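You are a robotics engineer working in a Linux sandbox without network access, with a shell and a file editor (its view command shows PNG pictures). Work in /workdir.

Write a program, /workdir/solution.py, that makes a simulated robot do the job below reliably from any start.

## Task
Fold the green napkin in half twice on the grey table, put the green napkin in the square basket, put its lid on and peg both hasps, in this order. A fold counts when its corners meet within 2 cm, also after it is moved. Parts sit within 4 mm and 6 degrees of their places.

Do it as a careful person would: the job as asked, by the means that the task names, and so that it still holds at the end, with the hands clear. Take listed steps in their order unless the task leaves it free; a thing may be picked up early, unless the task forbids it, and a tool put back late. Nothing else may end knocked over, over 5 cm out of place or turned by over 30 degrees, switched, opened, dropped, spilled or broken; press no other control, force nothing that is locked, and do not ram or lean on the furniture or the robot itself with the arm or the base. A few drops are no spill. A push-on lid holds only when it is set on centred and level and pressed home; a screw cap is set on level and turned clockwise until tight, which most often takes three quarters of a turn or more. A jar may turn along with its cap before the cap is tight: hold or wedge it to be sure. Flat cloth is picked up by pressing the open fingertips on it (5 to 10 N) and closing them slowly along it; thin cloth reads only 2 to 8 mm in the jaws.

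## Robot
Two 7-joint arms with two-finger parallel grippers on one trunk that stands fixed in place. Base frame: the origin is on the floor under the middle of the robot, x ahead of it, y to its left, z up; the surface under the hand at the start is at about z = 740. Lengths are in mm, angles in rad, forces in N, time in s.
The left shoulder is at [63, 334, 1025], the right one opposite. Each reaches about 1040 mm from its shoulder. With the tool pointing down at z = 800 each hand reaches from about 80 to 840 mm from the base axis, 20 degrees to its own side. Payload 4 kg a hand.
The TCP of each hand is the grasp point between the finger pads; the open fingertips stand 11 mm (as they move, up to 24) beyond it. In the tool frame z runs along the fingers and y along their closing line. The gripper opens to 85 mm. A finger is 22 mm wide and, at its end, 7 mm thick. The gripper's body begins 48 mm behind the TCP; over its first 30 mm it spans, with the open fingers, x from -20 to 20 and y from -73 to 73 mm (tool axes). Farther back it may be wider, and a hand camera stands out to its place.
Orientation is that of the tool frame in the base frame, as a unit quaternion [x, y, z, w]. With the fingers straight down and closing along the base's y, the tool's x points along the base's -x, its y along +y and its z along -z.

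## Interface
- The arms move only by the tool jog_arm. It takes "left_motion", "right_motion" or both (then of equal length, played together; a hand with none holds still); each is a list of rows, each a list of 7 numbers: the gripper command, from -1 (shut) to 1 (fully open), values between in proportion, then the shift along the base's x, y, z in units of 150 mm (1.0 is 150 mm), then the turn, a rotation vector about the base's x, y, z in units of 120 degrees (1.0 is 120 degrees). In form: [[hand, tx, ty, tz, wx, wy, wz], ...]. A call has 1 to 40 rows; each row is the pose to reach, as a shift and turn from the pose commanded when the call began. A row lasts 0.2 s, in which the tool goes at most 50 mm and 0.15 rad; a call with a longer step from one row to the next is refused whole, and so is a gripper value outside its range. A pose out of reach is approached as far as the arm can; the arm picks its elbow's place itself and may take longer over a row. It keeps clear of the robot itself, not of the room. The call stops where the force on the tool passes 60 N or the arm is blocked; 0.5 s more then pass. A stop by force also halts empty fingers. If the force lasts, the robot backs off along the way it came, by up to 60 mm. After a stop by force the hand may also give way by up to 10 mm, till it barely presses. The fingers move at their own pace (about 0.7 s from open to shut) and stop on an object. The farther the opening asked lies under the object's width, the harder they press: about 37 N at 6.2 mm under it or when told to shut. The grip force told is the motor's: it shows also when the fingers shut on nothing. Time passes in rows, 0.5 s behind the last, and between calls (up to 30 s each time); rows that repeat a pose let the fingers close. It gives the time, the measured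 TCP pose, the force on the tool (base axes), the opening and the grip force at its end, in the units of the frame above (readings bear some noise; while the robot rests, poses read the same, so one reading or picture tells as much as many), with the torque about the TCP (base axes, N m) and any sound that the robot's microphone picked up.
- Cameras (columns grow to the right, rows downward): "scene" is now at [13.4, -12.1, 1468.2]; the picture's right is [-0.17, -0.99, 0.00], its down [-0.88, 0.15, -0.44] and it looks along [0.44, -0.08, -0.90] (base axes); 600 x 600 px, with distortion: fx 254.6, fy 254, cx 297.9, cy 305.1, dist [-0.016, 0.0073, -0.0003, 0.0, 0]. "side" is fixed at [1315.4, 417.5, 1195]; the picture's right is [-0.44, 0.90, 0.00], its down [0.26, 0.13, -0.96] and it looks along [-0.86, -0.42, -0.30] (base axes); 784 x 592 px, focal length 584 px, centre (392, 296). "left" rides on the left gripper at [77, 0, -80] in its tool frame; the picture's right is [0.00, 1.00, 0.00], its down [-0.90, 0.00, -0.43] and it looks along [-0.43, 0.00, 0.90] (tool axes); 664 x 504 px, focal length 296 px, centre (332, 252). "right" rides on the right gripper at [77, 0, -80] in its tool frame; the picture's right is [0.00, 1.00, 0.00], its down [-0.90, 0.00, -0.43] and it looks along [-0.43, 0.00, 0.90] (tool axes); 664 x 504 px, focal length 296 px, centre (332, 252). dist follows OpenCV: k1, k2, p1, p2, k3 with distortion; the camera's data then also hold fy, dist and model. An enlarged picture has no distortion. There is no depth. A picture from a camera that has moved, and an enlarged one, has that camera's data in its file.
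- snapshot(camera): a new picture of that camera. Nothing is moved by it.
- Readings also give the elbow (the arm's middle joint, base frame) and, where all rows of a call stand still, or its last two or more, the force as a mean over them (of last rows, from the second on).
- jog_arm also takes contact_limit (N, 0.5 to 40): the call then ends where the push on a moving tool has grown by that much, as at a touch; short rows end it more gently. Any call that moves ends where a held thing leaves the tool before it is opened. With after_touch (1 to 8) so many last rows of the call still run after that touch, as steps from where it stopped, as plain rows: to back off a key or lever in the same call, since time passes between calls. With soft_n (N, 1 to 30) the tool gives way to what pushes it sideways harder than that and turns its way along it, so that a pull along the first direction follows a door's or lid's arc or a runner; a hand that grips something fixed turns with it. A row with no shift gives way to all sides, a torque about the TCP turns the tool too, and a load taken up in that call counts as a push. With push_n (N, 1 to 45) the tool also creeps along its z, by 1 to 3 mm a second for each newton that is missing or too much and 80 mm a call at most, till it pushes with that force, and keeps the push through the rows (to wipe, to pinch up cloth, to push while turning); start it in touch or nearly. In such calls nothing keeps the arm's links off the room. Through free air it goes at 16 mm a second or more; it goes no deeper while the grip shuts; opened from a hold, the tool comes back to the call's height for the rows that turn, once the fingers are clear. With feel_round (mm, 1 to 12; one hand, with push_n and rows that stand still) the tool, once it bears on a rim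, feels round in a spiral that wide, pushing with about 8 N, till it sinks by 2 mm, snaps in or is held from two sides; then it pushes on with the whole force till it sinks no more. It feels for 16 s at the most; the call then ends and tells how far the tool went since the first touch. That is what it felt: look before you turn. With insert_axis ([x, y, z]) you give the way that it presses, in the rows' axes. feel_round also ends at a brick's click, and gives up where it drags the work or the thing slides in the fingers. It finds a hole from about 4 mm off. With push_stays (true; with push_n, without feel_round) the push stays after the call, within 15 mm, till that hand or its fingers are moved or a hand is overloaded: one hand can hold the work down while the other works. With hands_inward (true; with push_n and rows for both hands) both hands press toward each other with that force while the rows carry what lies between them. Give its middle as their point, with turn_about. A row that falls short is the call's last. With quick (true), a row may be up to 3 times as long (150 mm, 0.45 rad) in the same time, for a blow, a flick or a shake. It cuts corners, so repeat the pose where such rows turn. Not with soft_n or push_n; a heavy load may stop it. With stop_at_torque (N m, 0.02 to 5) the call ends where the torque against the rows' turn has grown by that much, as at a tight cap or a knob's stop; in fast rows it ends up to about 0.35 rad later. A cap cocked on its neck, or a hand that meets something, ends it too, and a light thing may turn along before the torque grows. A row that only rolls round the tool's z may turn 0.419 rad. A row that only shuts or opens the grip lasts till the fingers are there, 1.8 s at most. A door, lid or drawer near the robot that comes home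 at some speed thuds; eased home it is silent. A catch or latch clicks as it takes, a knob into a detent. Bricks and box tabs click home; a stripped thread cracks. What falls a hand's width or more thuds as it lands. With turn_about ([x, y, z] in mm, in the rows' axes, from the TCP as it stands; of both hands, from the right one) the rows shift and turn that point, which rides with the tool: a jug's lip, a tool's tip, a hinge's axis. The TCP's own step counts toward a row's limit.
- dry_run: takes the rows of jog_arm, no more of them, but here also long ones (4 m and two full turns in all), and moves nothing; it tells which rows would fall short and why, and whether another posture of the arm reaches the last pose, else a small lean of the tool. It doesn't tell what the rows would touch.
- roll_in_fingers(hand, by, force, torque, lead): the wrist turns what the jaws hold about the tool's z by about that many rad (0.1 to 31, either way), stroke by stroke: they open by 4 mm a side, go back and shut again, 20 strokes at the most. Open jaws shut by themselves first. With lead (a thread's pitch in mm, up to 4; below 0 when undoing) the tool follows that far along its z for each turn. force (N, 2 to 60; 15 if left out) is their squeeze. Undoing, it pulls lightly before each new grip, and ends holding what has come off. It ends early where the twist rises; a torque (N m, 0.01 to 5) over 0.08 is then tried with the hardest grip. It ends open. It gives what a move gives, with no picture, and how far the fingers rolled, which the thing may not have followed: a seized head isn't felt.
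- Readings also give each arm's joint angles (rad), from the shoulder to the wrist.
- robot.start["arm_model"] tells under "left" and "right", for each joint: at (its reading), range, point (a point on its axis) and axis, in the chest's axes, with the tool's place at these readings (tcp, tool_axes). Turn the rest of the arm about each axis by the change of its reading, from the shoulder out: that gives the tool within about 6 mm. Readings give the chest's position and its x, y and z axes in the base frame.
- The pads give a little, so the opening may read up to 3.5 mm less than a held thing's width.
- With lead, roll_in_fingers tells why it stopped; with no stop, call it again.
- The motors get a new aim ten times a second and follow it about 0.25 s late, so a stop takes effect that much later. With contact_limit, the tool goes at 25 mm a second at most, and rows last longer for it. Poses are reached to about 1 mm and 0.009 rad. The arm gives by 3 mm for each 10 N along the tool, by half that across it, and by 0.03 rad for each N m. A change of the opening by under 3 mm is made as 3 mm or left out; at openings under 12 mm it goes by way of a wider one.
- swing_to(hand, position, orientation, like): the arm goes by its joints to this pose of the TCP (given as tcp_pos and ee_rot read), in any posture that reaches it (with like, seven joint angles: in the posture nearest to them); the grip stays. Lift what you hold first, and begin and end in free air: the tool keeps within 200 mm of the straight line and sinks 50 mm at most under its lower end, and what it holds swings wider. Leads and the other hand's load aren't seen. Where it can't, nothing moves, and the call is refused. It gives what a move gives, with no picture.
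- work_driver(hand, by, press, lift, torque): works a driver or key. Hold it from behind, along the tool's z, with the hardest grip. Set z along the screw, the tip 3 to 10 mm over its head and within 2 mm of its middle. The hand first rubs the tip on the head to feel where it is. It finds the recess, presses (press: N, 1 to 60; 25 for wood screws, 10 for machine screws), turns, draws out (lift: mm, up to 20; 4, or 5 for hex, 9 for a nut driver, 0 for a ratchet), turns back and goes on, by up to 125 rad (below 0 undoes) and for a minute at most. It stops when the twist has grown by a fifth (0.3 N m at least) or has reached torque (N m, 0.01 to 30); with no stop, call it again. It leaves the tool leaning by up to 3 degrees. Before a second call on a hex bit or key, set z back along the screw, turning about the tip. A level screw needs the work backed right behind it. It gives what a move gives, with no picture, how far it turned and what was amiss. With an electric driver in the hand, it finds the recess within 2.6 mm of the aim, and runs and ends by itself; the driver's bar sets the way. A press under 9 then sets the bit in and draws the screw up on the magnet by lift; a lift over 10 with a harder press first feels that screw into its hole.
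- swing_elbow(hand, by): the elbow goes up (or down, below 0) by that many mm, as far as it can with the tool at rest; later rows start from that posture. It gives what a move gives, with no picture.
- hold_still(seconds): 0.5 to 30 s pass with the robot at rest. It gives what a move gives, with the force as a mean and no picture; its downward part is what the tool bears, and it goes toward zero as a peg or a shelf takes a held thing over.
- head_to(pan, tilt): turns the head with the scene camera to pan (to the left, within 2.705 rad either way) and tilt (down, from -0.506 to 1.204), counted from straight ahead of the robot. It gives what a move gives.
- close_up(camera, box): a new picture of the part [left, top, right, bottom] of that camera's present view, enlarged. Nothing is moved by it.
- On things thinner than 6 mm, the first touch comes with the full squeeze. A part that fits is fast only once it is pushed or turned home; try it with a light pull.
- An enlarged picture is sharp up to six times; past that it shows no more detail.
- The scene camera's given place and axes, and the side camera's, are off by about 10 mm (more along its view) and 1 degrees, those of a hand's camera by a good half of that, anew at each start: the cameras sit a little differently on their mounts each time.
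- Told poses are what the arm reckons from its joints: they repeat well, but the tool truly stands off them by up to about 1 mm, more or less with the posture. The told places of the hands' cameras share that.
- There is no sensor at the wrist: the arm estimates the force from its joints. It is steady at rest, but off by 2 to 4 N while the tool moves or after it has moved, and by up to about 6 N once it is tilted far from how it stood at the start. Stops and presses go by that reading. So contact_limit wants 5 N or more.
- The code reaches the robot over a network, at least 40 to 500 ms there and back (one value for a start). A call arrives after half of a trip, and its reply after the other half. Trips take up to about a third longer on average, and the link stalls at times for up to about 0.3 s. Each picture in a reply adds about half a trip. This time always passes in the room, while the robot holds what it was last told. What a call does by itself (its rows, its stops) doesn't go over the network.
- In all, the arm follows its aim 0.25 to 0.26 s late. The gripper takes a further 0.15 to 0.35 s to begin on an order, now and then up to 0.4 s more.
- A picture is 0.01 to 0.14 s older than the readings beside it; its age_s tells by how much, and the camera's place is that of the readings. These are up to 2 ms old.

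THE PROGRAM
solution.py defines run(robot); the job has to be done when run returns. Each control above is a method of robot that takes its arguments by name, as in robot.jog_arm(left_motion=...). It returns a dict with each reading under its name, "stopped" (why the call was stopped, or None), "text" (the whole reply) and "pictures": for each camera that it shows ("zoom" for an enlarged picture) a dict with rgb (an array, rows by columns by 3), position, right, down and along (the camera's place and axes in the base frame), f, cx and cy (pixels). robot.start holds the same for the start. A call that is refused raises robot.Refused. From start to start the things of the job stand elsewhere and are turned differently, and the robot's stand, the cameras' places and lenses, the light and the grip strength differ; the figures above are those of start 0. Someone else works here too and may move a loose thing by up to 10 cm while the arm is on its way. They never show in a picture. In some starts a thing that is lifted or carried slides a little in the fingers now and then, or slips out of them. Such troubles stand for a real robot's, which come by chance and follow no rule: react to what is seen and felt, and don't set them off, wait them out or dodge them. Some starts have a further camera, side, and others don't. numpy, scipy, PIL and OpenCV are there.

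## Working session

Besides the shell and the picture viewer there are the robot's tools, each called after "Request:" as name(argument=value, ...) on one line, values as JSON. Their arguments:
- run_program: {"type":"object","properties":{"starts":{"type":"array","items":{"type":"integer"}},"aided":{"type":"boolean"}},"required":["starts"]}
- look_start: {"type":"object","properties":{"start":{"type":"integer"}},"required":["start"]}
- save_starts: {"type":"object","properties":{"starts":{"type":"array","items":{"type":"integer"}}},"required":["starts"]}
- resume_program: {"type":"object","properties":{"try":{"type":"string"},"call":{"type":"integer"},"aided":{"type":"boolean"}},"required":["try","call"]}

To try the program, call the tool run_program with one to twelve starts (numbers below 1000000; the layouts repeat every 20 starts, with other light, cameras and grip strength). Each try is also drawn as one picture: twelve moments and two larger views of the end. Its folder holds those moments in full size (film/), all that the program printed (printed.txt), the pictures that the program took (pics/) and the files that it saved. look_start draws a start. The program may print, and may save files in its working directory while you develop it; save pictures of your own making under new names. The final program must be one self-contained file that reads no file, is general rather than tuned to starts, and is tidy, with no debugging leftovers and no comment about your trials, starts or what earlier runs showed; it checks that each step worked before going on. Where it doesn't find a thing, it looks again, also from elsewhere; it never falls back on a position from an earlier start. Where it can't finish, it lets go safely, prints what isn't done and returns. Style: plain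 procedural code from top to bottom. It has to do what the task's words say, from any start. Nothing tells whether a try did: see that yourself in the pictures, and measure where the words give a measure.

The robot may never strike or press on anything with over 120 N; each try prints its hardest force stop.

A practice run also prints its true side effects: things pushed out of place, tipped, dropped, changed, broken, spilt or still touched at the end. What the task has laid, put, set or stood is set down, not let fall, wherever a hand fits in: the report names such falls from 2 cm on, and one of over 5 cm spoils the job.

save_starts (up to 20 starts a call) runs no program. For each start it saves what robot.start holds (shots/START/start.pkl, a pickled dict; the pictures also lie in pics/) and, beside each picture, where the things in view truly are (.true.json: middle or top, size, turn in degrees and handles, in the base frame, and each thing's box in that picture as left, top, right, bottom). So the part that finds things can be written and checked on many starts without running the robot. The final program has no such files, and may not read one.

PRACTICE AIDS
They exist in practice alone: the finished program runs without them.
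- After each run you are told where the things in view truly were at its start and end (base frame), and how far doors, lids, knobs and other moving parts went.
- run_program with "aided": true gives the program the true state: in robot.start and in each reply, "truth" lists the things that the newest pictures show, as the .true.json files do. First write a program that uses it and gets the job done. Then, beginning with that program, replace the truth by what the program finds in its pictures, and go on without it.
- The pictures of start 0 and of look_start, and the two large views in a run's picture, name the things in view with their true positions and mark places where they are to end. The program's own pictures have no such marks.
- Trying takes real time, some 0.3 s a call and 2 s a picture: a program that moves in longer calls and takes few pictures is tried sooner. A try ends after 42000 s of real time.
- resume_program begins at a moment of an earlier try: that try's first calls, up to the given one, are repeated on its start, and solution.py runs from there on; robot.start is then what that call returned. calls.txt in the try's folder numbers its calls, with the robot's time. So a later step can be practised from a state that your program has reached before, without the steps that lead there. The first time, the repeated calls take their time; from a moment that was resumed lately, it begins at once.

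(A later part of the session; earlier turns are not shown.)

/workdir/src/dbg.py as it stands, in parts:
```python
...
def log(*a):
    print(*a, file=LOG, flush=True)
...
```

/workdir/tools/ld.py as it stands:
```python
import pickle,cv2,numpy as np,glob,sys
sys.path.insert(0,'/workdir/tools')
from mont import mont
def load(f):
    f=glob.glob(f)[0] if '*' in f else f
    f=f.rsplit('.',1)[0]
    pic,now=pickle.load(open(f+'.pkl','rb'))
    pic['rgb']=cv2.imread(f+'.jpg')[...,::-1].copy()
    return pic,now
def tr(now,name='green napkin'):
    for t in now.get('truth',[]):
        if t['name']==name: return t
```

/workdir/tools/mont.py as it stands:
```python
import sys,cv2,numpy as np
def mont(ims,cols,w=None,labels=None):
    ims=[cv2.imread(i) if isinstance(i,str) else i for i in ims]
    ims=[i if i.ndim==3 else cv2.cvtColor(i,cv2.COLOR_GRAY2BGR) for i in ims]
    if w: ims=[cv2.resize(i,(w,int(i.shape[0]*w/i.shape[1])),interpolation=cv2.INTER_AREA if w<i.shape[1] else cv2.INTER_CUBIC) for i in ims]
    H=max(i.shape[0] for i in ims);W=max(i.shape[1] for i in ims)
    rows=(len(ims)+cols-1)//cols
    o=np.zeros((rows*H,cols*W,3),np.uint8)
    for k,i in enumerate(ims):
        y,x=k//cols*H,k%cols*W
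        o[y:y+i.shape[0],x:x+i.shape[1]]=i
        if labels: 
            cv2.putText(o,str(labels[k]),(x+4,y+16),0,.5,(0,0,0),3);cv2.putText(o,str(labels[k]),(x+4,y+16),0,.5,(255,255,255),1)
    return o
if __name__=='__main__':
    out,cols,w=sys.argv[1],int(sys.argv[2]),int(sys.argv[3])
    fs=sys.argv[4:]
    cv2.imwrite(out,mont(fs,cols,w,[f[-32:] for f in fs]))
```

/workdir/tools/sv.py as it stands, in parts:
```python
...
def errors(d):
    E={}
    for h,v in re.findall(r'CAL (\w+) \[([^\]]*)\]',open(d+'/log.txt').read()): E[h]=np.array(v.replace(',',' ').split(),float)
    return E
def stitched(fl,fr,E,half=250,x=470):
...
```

```bash
cd /workdir && cat > tools/sum.py <<'E'
import re,sys,json,numpy as np
run=sys.argv[1]
for s in sys.argv[2:]:
    L=open(f'/workdir/runs/{run}_start{s}/log.txt').read().split('\n'); out=[]
    for i,l in enumerate(L):
        if l.startswith('layout'): print('==',s,l[7:])
        if l.startswith('MISFIT') and 'survey' in L[i-1]: out.append(re.search(r'area 0?([\d.]+)',l)[1][:-1])
        if l.startswith('EARS'): out.append('E'+l[5:].replace(' ',''))
        m=re.match(r'## (\d\w+|FOLD\d|T\w+|END) t=\d+ (\[\[.*\]\]) open',l)
        if m:
            c=np.array(json.loads(m[2]),float); t=m[1]
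            if t=='1shut': print('  ',' '.join(out)); out=[]
            d=np.linalg.norm(c[:,None]-c,axis=2); w=re.findall(r' w([\d.]+) g(\d+)',L[i-2]) if 'shut' in t else ''
            if t in('1hang','1laid','FOLD1'):
                pr=min([((0,1),(2,3)),((0,3),(1,2))],key=lambda p:d[p[0]]+d[p[1]]); out.append('%s %s'%(t,' '.join(str((c[a]-c[b]).astype(int).tolist()).replace(' ','') for a,b in pr)))
            elif 'shut' in t: out.append('%s %s'%(t,' '.join('%s/%s'%x for x in w)))
            elif t in ('FOLD2','END','2hang'): out.append('%s %.0f %s'%(t,d.max(),str((c-np.median(c,0)).round().astype(int)[:,:3 if t=='2hang' else 2].tolist()).replace(' ','')))
            elif t!='1half' and t!='2half': out.append('%s %.0f'%(t,d.max()))
            if t in('FOLD1','FOLD2','END'): print('  ',' | '.join(out)); out=[]
        if ('stopped' in l and 'as was asked' not in l and 'left the tool' not in l) or 'SHORT' in l: out.append('!'+l[:60])
    if out: print('  ',' '.join(out))
E
python3 tools/sum.py 025 0 1 3 4 6 8 9 10 12 13 16 19; python3 - <<'E'
import sys; sys.path.insert(0,'/workdir/tools')
from sv import *
ims=[];labs=[]
for s in (0,3,4,6,8,9,12,13,16,19):
    d=f'/workdir/runs/025_start{s}'; E=errors(d)
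    fs=sorted(glob.glob(d+'/p*.jpg'),key=lambda f:int(re.search(r'/p(\d+)_',f)[1]))
    for tag in('top','fold1','fold2'):
        i=[i for i,f in enumerate(fs) if '_left_'+tag in f][-1]; ims.append(stitched(fs[i],fs[i+1],E,half=220,x=525)); labs.append(f'{s} {tag}')
cv2.imwrite('/workdir/v/a.png',mont(ims,6,320,labs))
E
```

```text
== 0 0 {'pre1': 0.03, 'W': 52, 'slow': False}
   .28 .74 .95 E[1,1,-1,11] .94 E[-4,1,-1,7]
   1shut 2.1/37 2.1/37 | 1hang [-2,6,-2] [2,1,3] | 1laid [3,-1,-2] [-2,-3,0] | FOLD1 [3,-1,-2] [-3,-3,0]
   2shut 2.1/37 2.1/37 | 2hang 134 [[5,16,-17],[-6,-16,9],[31,-26,16],[-5,102,-9]] | 2laid 150 | FOLD2 150 [[5,16],[-8,-16],[-5,-34],[37,110]]
   Tshut 2.8/16 5.5/27 | Thang 236 | Tover 225 | Tlaid 225 | END 227 [[5,20],[5,-20],[-32,-62],[-5,162]]
== 1 1 {'pre1': 0.03, 'W': 85, 'slow': False}
   .25 .80 .93 E[14,1,2,1] .92 .90 .94 E[11,0,0,4] .93
== 3 3 {'pre1': 0.03, 'W': 52, 'slow': True}
   .28 .73 .94 E[-3,2,4,6]
   1shut 1.9/36 1.9/36 | 1hang [-8,11,0] [10,-11,13] | 1laid [1,2,-1] [2,2,0] | FOLD1 [1,2,-1] [2,2,0]
   2shut 1.9/36 1.9/35 | 2hang 47 [[-14,-1,0],[-21,1,0],[17,-2,7],[14,31,-9]] | 2laid 36 | FOLD2 36 [[-2,-4],[-8,-4],[2,4],[10,25]]
   Tshut 11.8/23 3.7/36 | Thang 61 | Tover 71 | Tlaid 73 | END 72 [[3,-5],[-3,2],[-4,-2],[17,65]]
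== 4 4 {'pre1': 0.03, 'W': 68, 'slow': True}
   .32 .71 .95 E[5,2,-2,15] .94 E[7,2,-1,7]
   1shut 2.0/28 2.0/28 | 1hang [-2,7,-1] [8,1,0] | 1laid [3,-2,-2] [7,-9,4] | FOLD1 [3,-2,-2] [7,-9,4]
   2shut 10.1/28 3.2/28 | 2hang 38 [[0,-6,-1],[-18,0,1],[0,0,10],[16,16,-2]] | 2laid 30 | FOLD2 30 [[2,-6],[-2,-3],[-2,3],[8,20]]
   Tshut 3.6/28 7.9/16 | Thang 42 | Tover 43 | Tlaid 33 | END 34 [[1,-8],[-1,-4],[-1,4],[16,21]]
== 6 6 {'pre1': 0.2, 'W': 52, 'slow': False}
   .32 .58 .73 .94 E[3,20,4,8] .91 .95 E[7,3,0,2]
   1shut 2.3/8 2.0/43 | 1hang [13,3,-5] [6,8,0] | 1laid [12,1,-1] [5,2,-1] | FOLD1 [12,2,-1] [5,1,0]
   2shut 2.0/43 6.8/5 | 2hang 241 [[-14,70,-14],[-94,130,-14],[14,-83,14],[36,-70,16]] | 2laid 223 | FOLD2 222 [[48,108],[-90,92],[-2,-108],[2,-92]]
   Tshut 3.6/9 2.3/43 | Thang 270 | Tover 269 | Tlaid 241 | END 242 [[-38,117],[-36,91],[36,-113],[38,-91]]
== 8 8 {'pre1': 0.2, 'W': 85, 'slow': False}
   .31 .90 .94 E[1,-1,2,3]
   1shut 2.0/38 2.0/38 | 1hang [5,-11,-4] [-7,13,2] | 1laid [2,-4,7] [-2,3,-5] | FOLD1 [2,-3,7] [-2,2,-5]
   2shut 4.4/4 3.2/8 | 2hang 37 [[16,-10,2],[9,2,-16],[-9,0,-2],[-19,0,2]] | 2laid 26 | FOLD2 27 [[3,-10],[21,4],[-3,0],[-6,0]]
   Tshut 6.4/5 4.4/29 | Thang 37 | Tover 41 | Tlaid 51 | END 46 [[4,7],[22,20],[-4,-8],[-14,-7]]
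== 9 9 {'pre1': 0.2, 'W': 52, 'slow': True}
   .30 .73 .93 E[2,3,1,16] .93 E[1,2,-1,14] .93 E[1,2,0,9] .92 .94 E[1,1,2,-1]
   1shut 2.2/26 2.2/26 | 1hang [32,4,35] [27,21,0] | 1laid [25,40,0] [28,1,-1] | FOLD1 [25,40,0] [28,1,-2]
   2shut 5.0/4 2.2/13 | 2hang 176 [[32,116,-6],[-36,47,-6],[-14,-47,6],[14,-52,42]] | 2laid 209 | FOLD2 209 [[41,123],[-7,54],[7,-54],[-24,-76]]
   Tshut 2.2/26 6.5/8 | Thang 228 | Tover 218 | Tlaid 215 | END 216 [[40,152],[-22,58],[-16,-58],[16,-58]]
== 10 10 {'pre1': 0.2, 'W': 68, 'slow': True}
   .27 .72 .91 .93 E[1,4,1,19] .91 .90 .87
== 12 12 {'pre1': 0.03, 'W': 52, 'slow': False}
   .25 .58 .78 .96 E[4,19,0,3] .95 E[3,10,1,1] .94 E[3,17,0,1] .94 E[4,16,0,1]
   1shut 1.9/36 1.9/35 | 1hang [-2,-9,3] [-13,2,-14] | 1laid [-2,-1,1] [-8,1,0] | FOLD1 [-2,-1,2] [-7,1,0]
   2shut 2.2/36 3.7/36 | 2hang 19 [[11,-2,3],[5,2,-4],[-7,0,-3],[-5,0,5]] | 2laid 33 | FOLD2 33 [[0,-3],[5,1],[0,-1],[-26,12]]
   Tshut 10.7/32 4.1/36 | Thang 40 | Tover 48 | Tlaid 40 | END 40 [[-21,-12],[8,2],[6,-2],[-6,25]]
== 13 13 {'pre1': 0.03, 'W': 85, 'slow': False}
   .29 .71 .95 E[1,17,3,2] .93 .95 E[7,3,1,3]
   1shut 2.1/28 2.1/28 | 1hang [10,5,-4] [4,4,0] | 1laid [7,1,0] [2,2,-1] | FOLD1 [7,1,0] [2,2,-1]
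   2shut 3.1/8 3.1/8 | 2hang 83 [[14,46,-20],[-14,-22,-1],[-24,-26,1],[15,22,17]] | 2laid 76 | FOLD2 76 [[30,43],[1,-19],[-5,-24],[-1,19]]
   Tshut 4.7/27 7.3/23 | Thang 74 | Tover 63 | Tlaid 67 | END 66 [[14,28],[2,-28],[-2,-34],[-22,28]]
== 16 16 {'pre1': 0.03, 'W': 52, 'slow': True}
   .26 .55 .83 .92 E[2,19,0,-1] !stopped stopped in row 8 (right hand): the force on the tool !SHORT right [6.95 0.  ] [586. -46. 769.] [0.555, 0.956, 0.12 .92 E[2,19,0,-1] !SHORT right [1.114e+01 1.000e-02] [585. -46. 765.] [0.583, 0 .92 E[2,23,0,0] !SHORT right [1.066e+01 1.000e-02] [574. -53. 765.] [0.599, 0 .92 E[1,17,-1,0]
   1shut 2.0/36 12.8/36 | 1hang [7,-4,3] [-28,-5,6] | 1laid [11,-1,3] [-32,14,0] | FOLD1 [11,-2,4] [-17,20,0]
   2shut 1.5/36 2.9/36 | 2hang 36 [[-2,-4,3],[2,8,-3],[-2,4,-7],[10,-12,23]] | 2laid 48 | FOLD2 48 [[-2,-7],[2,7],[4,15],[-34,-16]]
   Tshut 4.8/36 3.3/36 | Thang 46 | Tover 49 | Tlaid 53 | END 55 [[-6,-19],[14,23],[6,16],[-24,-16]]
== 19 19 {'pre1': 0.03, 'W': 68, 'slow': True}
   .29 .77 .90 .95 E[6,3,1,3]
   1shut 2.0/24 2.0/25 | 1hang [-9,12,1] [13,-10,-2] | 1laid [-6,4,-2] [8,-5,0] | FOLD1 [-6,5,-2] [7,-4,0]
   2shut 2.4/25 11.6/25 | 2hang 116 [[-21,24,-14],[-12,-56,38],[12,-24,14],[20,42,-14]] | 2laid 129 | FOLD2 129 [[-13,26],[-16,-60],[13,-26],[44,54]]
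   Tshut 4.0/24 3.6/25 | Thang 137 | Tover 113 | !SHORT left [8.2 0. ] [ 503. -379.  780.] [1.115, 1.292, 0.33 | Tlaid 135 | !SHORT left [7.98 0.01] [ 495. -363.  879.] [1.079, 1.124, 0. | END 136 [[-4,29],[-20,-55],[4,-29],[58,56]]
```

View /workdir/v/a.png

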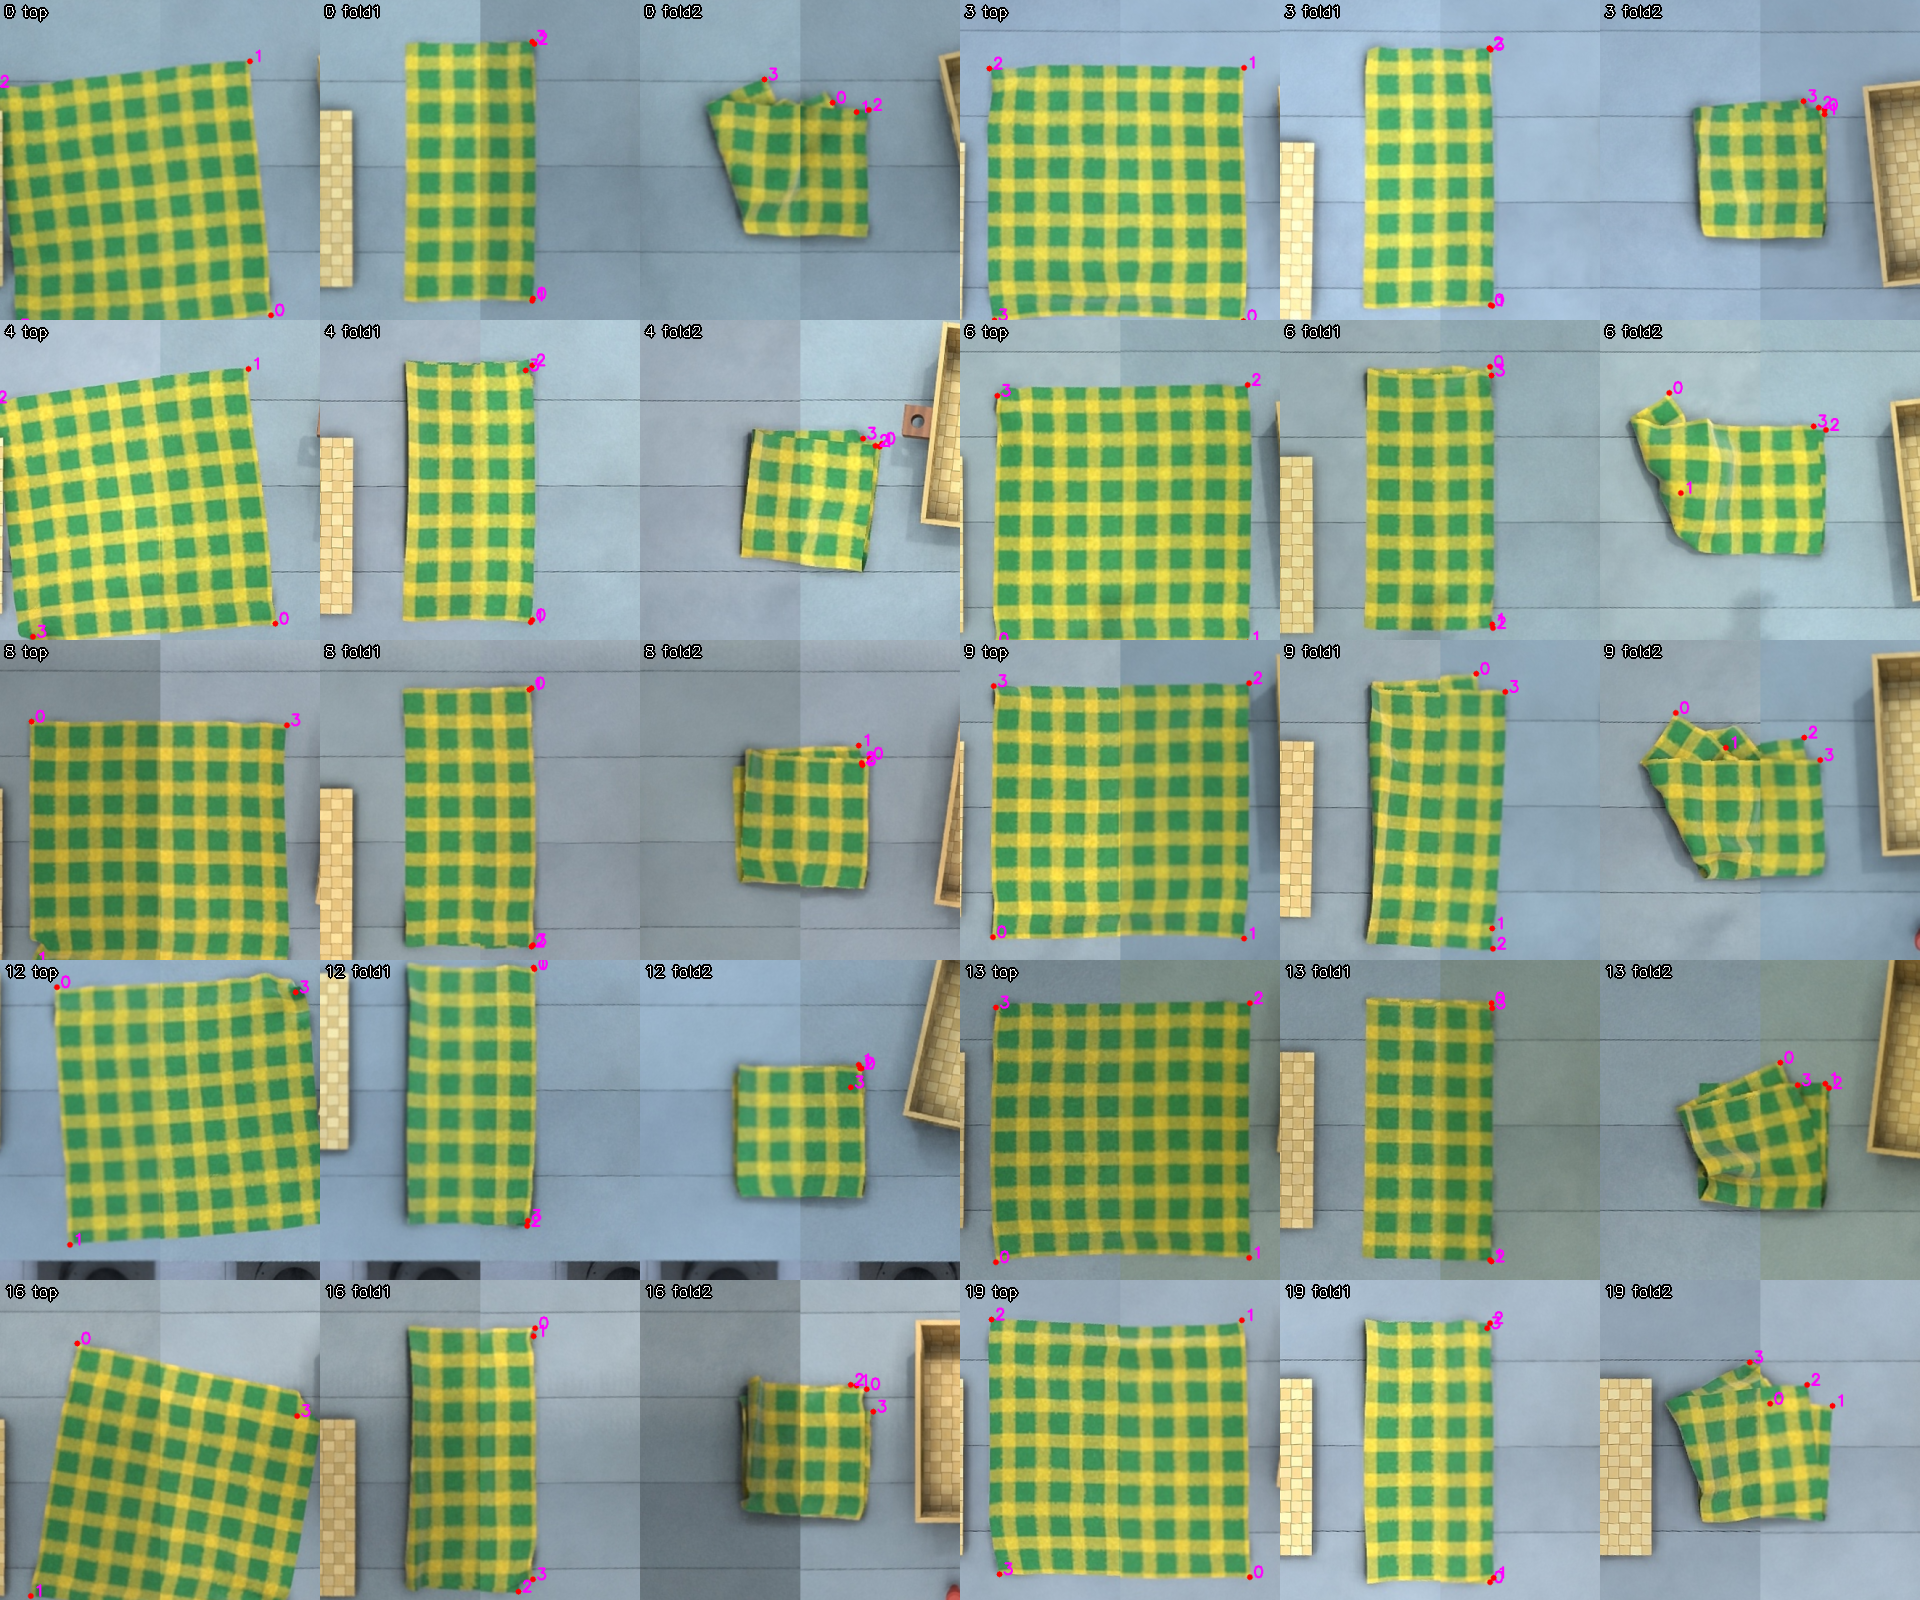

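```bash
cd /workdir && python3 - <<'E'
import re,json,numpy as np,glob,sys
sys.path.insert(0,'tools')
from ld import *
ims=[];labs=[]
for s in (0,3,4,6,8,9,12,13,16,19):
    L=open(f'runs/025_start{s}/log.txt').read()
    g=lambda t:np.array(json.loads(re.search(r'## %s t=\d+ (\[\[.*\]\]) open'%t,L)[1]))
    a,b=g('FOLD1'),g('2shut'); o=np.lexsort((a[:,2],a[:,0]>a[:,0].mean()))
    print(s,re.search(r"'W': \d+, 'slow': \w+",L)[0],[(int(a[i,2]),(b-a)[i,:2].tolist()) for i in o], re.findall(r'gathered.* w([\d.]+) .* w([\d.]+) ',L)[-2])
    for t in('2shut','2half'):
        im=cv2.imread(glob.glob(f'runs/025_start{s}/p*_right_{t}.jpg')[0]); ims.append(im[90:370,172:492]); labs.append(f'{s} {t}')
cv2.imwrite('v/a.png',mont(ims,6,320,labs))
E
```

```text
0 'W': 52, 'slow': False [(741, [0, 16]), (743, [17, 7]), (744, [-17, 12]), (744, [-7, 23])] ('11.3', '12.0')
3 'W': 52, 'slow': True [(741, [24, -7]), (742, [22, -4]), (741, [-20, 0]), (741, [-16, 2])] ('12.9', '12.6')
4 'W': 68, 'slow': True [(741, [42, -17]), (743, [43, -16]), (750, [-17, 0]), (754, [-33, -4])] ('12.4', '14.0')
6 'W': 52, 'slow': False [(741, [18, 4]), (741, [21, 5]), (741, [-21, -6]), (742, [-19, 1])] ('14.0', '14.0')
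8 'W': 85, 'slow': False [(741, [40, -2]), (746, [40, 0]), (741, [-18, 3]), (748, [-34, -8])] ('13.6', '12.8')
9 'W': 52, 'slow': True [(741, [13, 8]), (743, [15, 10]), (741, [-14, 20]), (741, [-24, 9])] ('14.0', '14.0')
12 'W': 52, 'slow': False [(741, [17, -2]), (741, [17, -2]), (741, [-16, 4]), (743, [-16, 5])] ('10.7', '11.5')
13 'W': 85, 'slow': False [(741, [34, 4]), (742, [37, 3]), (741, [-8, 38]), (741, [-31, 25])] ('14.0', '11.7')
16 'W': 52, 'slow': True [(741, [22, -5]), (741, [30, -8]), (741, [-15, -1]), (745, [-24, -5])] ('12.3', '11.2')
19 'W': 68, 'slow': True [(741, [20, 11]), (743, [27, 13]), (741, [-27, 7]), (741, [-19, 7])] ('12.8', '14.4')
```

View /workdir/v/a.png

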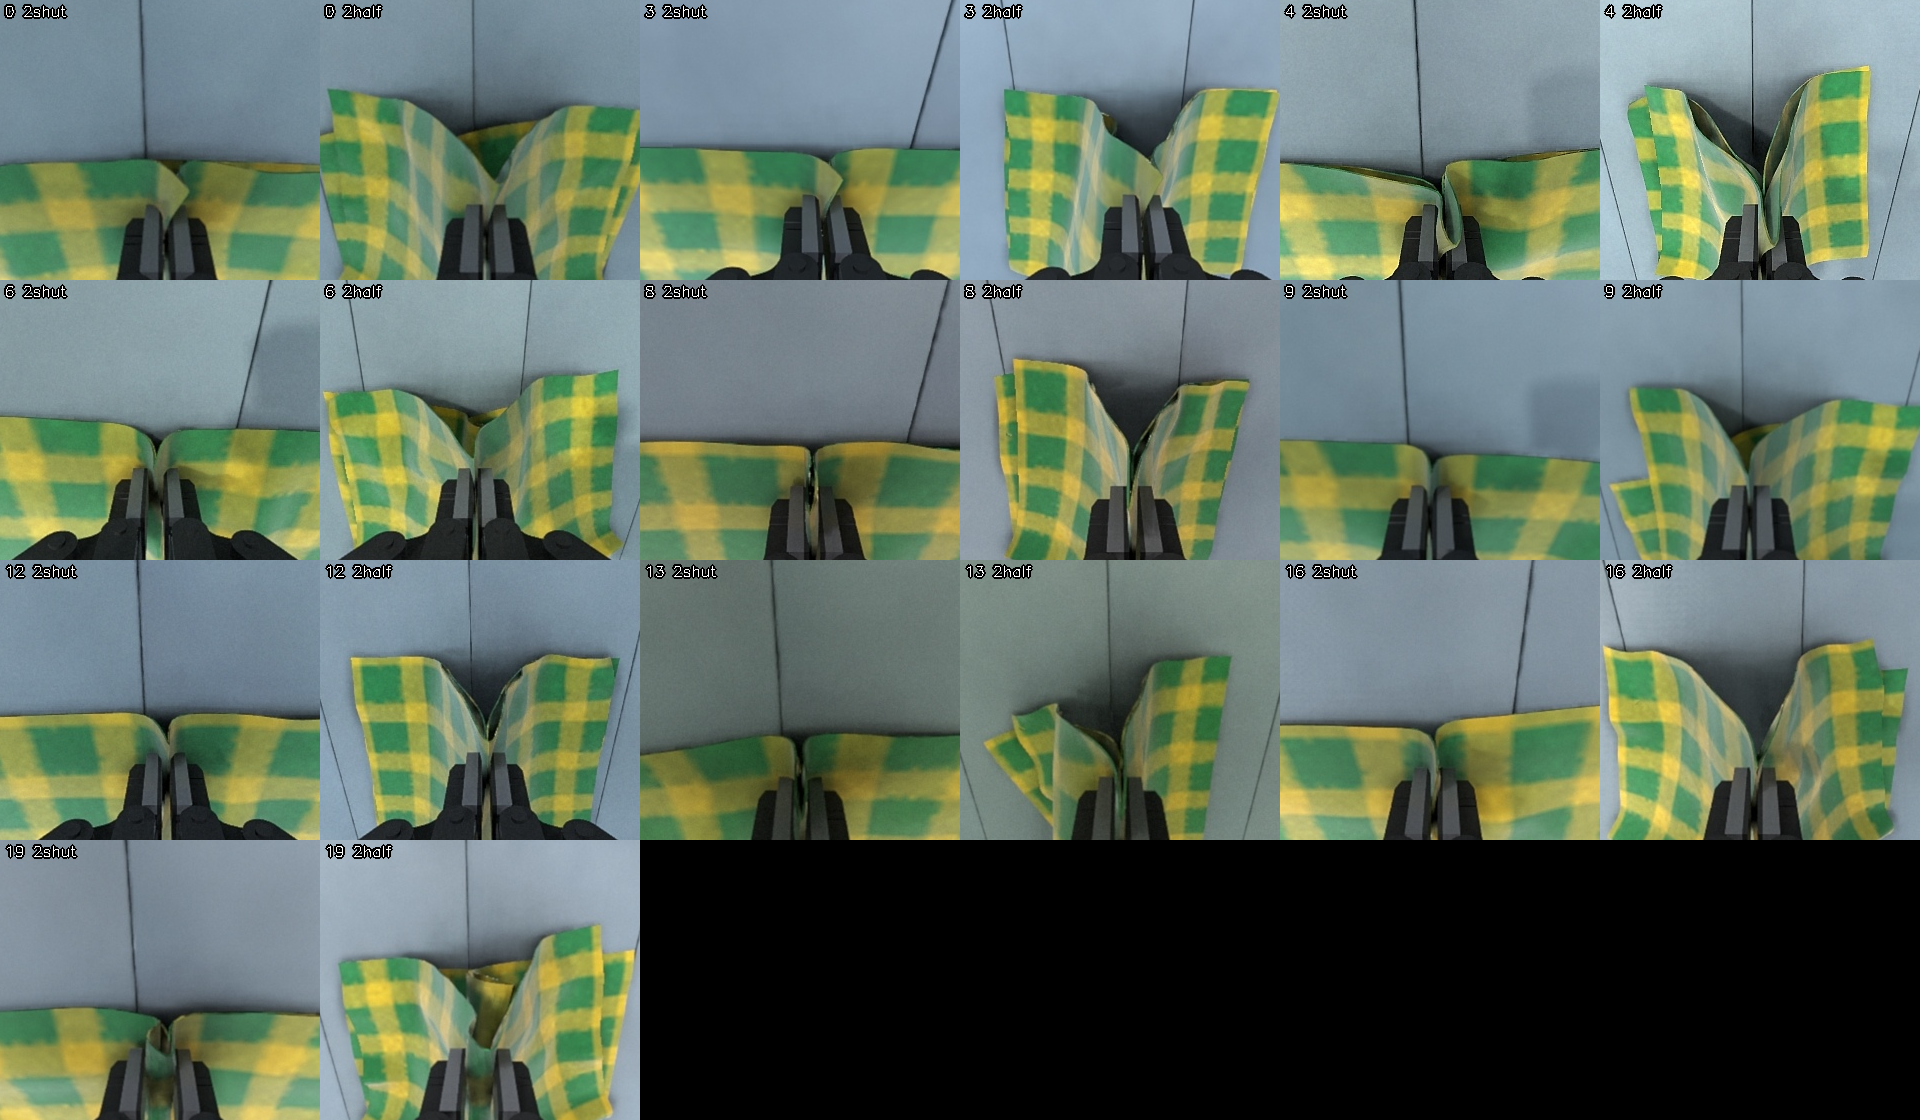

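```bash
cd /workdir; ls; ls src tools 2>/dev/null; cat src/lib2.py
```

```text
__pycache__
pics
runs
shots
solution.py
src
start0
tools
v
src:
cloth.py
cloth2.py
dbg.py
exp1.py
exp10.py
exp11.py
exp12.py
exp2.py
exp3.py
exp4.py
exp5.py
exp6.py
exp7.py
exp8.py
exp9.py
lib0.py
lib1.py
lib2.py

tools:
cal.py
ear2.py
earpic.py
ears.py
fake.py
kin.py
ld.py
mk7.sh
mk8.sh
mont.py
rect.py
sum.py
sv.py
t_fake.py
t_hold.py
tips.py
import re
import time
import cv2
import numpy as np
from scipy.optimize import least_squares
from scipy.spatial.transform import Rotation

HANDS = ("left", "right")
SIDE = {"left": 1, "right": -1}
SHOULDER = {"left": np.array([60.0, 335.0, 1025.0]), "right": np.array([60.0, -335.0, 1025.0])}
TABLE_Z = 740.0
UP = np.array([0.0, 0.0, 1.0])
TIP = 24.3
now = {}
grip = {"left": 85.0, "right": 85.0}

def note(reply):
    now.update({k: v for k, v in reply.items() if k != "pictures"})
    return reply

def where(hand):
    return np.array(now[hand + "_tcp_pos"], float)

def facing(hand):
    return Rotation.from_quat(now[hand + "_ee_rot"])

def gap(hand):
    return now[hand + "_gripper_width"]

def at(xy, z):
    return np.array([xy[0], xy[1], z], float)

def unit(angle):
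    return np.array([np.cos(angle), np.sin(angle)])

def heading(v):
    return np.arctan2(v[1], v[0])

def nearest(angle, to, period):
    return to + (angle - to + period / 2) % period - period / 2

def tool(yaw, lean=(0, 0)):
    """Fingers down, the camera toward yaw, the wrist leaning by lean (rad along x and y)."""
    return Rotation.from_rotvec([-lean[1], lean[0], 0]) * Rotation.from_euler("xz", [np.pi, yaw])

def bearing(hand, xy):
    return heading(np.asarray(xy)[:2] - SHOULDER[hand][:2])

def reaches(hand, pos, rot):
    return 272 < np.linalg.norm(pos - 309.5 * rot.apply(UP) - SHOULDER[hand]) < 718

def play(robot, tracks, regardless=False, **options):
    count = len(next(iter(tracks.values())))
    first = 0
    while first < count:
        last = min(first + 40, count)
        while any((t[last - 1][1] * facing(h).inv()).magnitude() > 2.8 for h, t in tracks.items()) or (last - first > 20 and any((r * facing(h).inv()).magnitude() > 2.8 for h, t in tracks.items() for _, r, _ in t[first:last])):
            last -= 1
        motions = {}
        for hand, track in tracks.items():
            origin, back = where(hand), facing(hand).inv()
            motions[hand + "_motion"] = [
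                [float(np.clip(width / 42.5 - 1, -1, 1)), *((pos - origin) / 150).tolist(),
                 *((rot * back).as_rotvec() / np.radians(120)).tolist()]
                for pos, rot, width in track[first:last]]
            grip[hand] = track[last - 1][2]
        reply = note(robot.jog_arm(**motions, **options))
        if reply["stopped"]:
            log('stopped', reply['stopped'][:110])
            if not (regardless and "left the tool" in reply["stopped"]):
                break
            last = first + int(re.search(r"row (\d+)", reply["stopped"])[1])
        first = last
    return reply

def move(robot, speed=230.0, **goals):
    """goals: hand=[(pos, rot or None, width or None), ...]"""
    options = {k: goals.pop(k) for k in list(goals) if k not in HANDS}
    state = {h: (where(h), facing(h), grip[h]) for h in goals}
    tracks = {h: [] for h in goals}
    for leg in range(len(next(iter(goals.values())))):
        ends, turns, rows = {}, {}, 1
        for h in goals:
            goal = list(goals[h][leg]) + [None, None]
            ends[h] = tuple(state[h][i] if goal[i] is None else goal[i] for i in range(3))
            middle = tool(bearing(h, (state[h][0] + ends[h][0]) / 2))
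            turns[h] = middle, (state[h][1] * middle.inv()).as_rotvec(), (ends[h][1] * middle.inv()).as_rotvec()
            rows = max(rows, np.linalg.norm(ends[h][0] - state[h][0]) / (0.2 * speed), np.linalg.norm(turns[h][2] - turns[h][1]) / 0.14)
        rows = int(np.ceil(rows))
        for h in goals:
            middle, a, b = turns[h]
            for s in np.arange(1, rows + 1) / rows:
                tracks[h].append((state[h][0] + s * (ends[h][0] - state[h][0]), Rotation.from_rotvec(a + s * (b - a)) * middle, ends[h][2]))
            state[h] = ends[h]
    reply = play(robot, tracks, **options)
    for h in goals:
        e = np.linalg.norm(where(h) - state[h][0]), (facing(h) * state[h][1].inv()).magnitude()
        if not reply['stopped'] and (e[0] > 6 or e[1] > 0.04) and 'push_n' not in options: log('SHORT', h, np.round(e, 2), state[h][0].round(), now[h + '_joint angles'])
    return reply

def stand(robot, hand, pos, rot):
    like = [-SIDE[hand] * bearing(hand, pos), 0.4, 0, 1.5, 0, 1.25, 0]
    note(robot.swing_to(hand=hand, position=list(map(float, pos)), orientation=rot.as_quat().tolist(), like=like))

def project(pic, points):
    d = np.asarray(points, float) - pic["position"]
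    depth = d @ pic["along"]
    return np.stack([pic["cx"] + pic["f"] * (d @ pic["right"]) / depth, pic["cy"] + pic["f"] * (d @ pic["down"]) / depth], -1)

def top_view(pic, centre, half, z=TABLE_Z + 1, step=1.0):
    """rows along x, columns along y"""
    a = np.arange(-half, half + step / 2, step)
    x, y = np.meshgrid(centre[0] + a, centre[1] + a, indexing="ij")
    uv = project(pic, np.stack([x, y, np.full_like(x, z)], -1)).astype(np.float32)
    return cv2.remap(pic["rgb"], uv[..., 0] - 0.5, uv[..., 1] - 0.5, cv2.INTER_LINEAR)

camera_error = {"left": np.zeros(6), "right": np.zeros(6)}

def corrected(pic, error):
    """The picture with its camera shifted (mm) and turned (rad) in its own axes."""
    axes = np.array([pic["right"], pic["down"], pic["along"]]).T
    right, down, along = (axes @ Rotation.from_rotvec(error[3:]).as_matrix()).T
    return dict(pic, position=pic["position"] + axes @ error[:3], right=right, down=down, along=along)

def on_plane(pic, uv, z):
    rays = np.outer(uv[:, 0] - pic["cx"], pic["right"]) + np.outer(uv[:, 1] - pic["cy"], pic["down"]) + pic["f"] * np.asarray(pic["along"])
    return (pic["position"] + rays * ((z - pic["position"][2]) / rays[:, 2])[:, None])[:, :2]

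def mount_error(pics, centre, z):
    sift = cv2.SIFT_create(1500, contrastThreshold=0.01)
    found = []
    for pic in pics:
        keys, looks = sift.detectAndCompute(cv2.cvtColor(top_view(pic, centre, 200, z, 0.8), cv2.COLOR_RGB2GRAY), None)
        xy = (np.array([k.pt[::-1] for k in keys]) - 0.25) * 0.8 - 200 + centre
        uv = project(pic, np.c_[xy, np.full(len(xy), z)])
        seen = (uv > 8).all(1) & (uv < (656, 295)).all(1)
        found.append((uv[seen], xy[seen], looks[seen]))
    pairs = []
    for i in range(len(pics)):
        for j in range(i):
            best = cv2.BFMatcher().knnMatch(found[i][2], found[j][2], k=2)
            a, b = np.array([(p.queryIdx, p.trainIdx) for p, q in best if p.distance < 0.75 * q.distance], int).reshape(-1, 2).T
            near = np.linalg.norm(found[i][1][a] - found[j][1][b], axis=1) < 45
            pairs.append((i, j, found[i][0][a[near]], found[j][0][b[near]]))

    def misses(error):
        cams = [corrected(pic, error) for pic in pics]
        return np.concatenate([(on_plane(cams[i], a, z) - on_plane(cams[j], b, z)).ravel() for i, j, a, b in pairs])

    error = np.zeros(6)
    for scale in (6, 2, 0.5):
        error = least_squares(misses, error, loss="cauchy", f_scale=scale, x_scale=[1, 1, 1, .003, .003, .003]).x
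    r = np.linalg.norm(misses(error).reshape(-1, 2), axis=1)
    return error, (r < 1.5).sum(), len(r)
```

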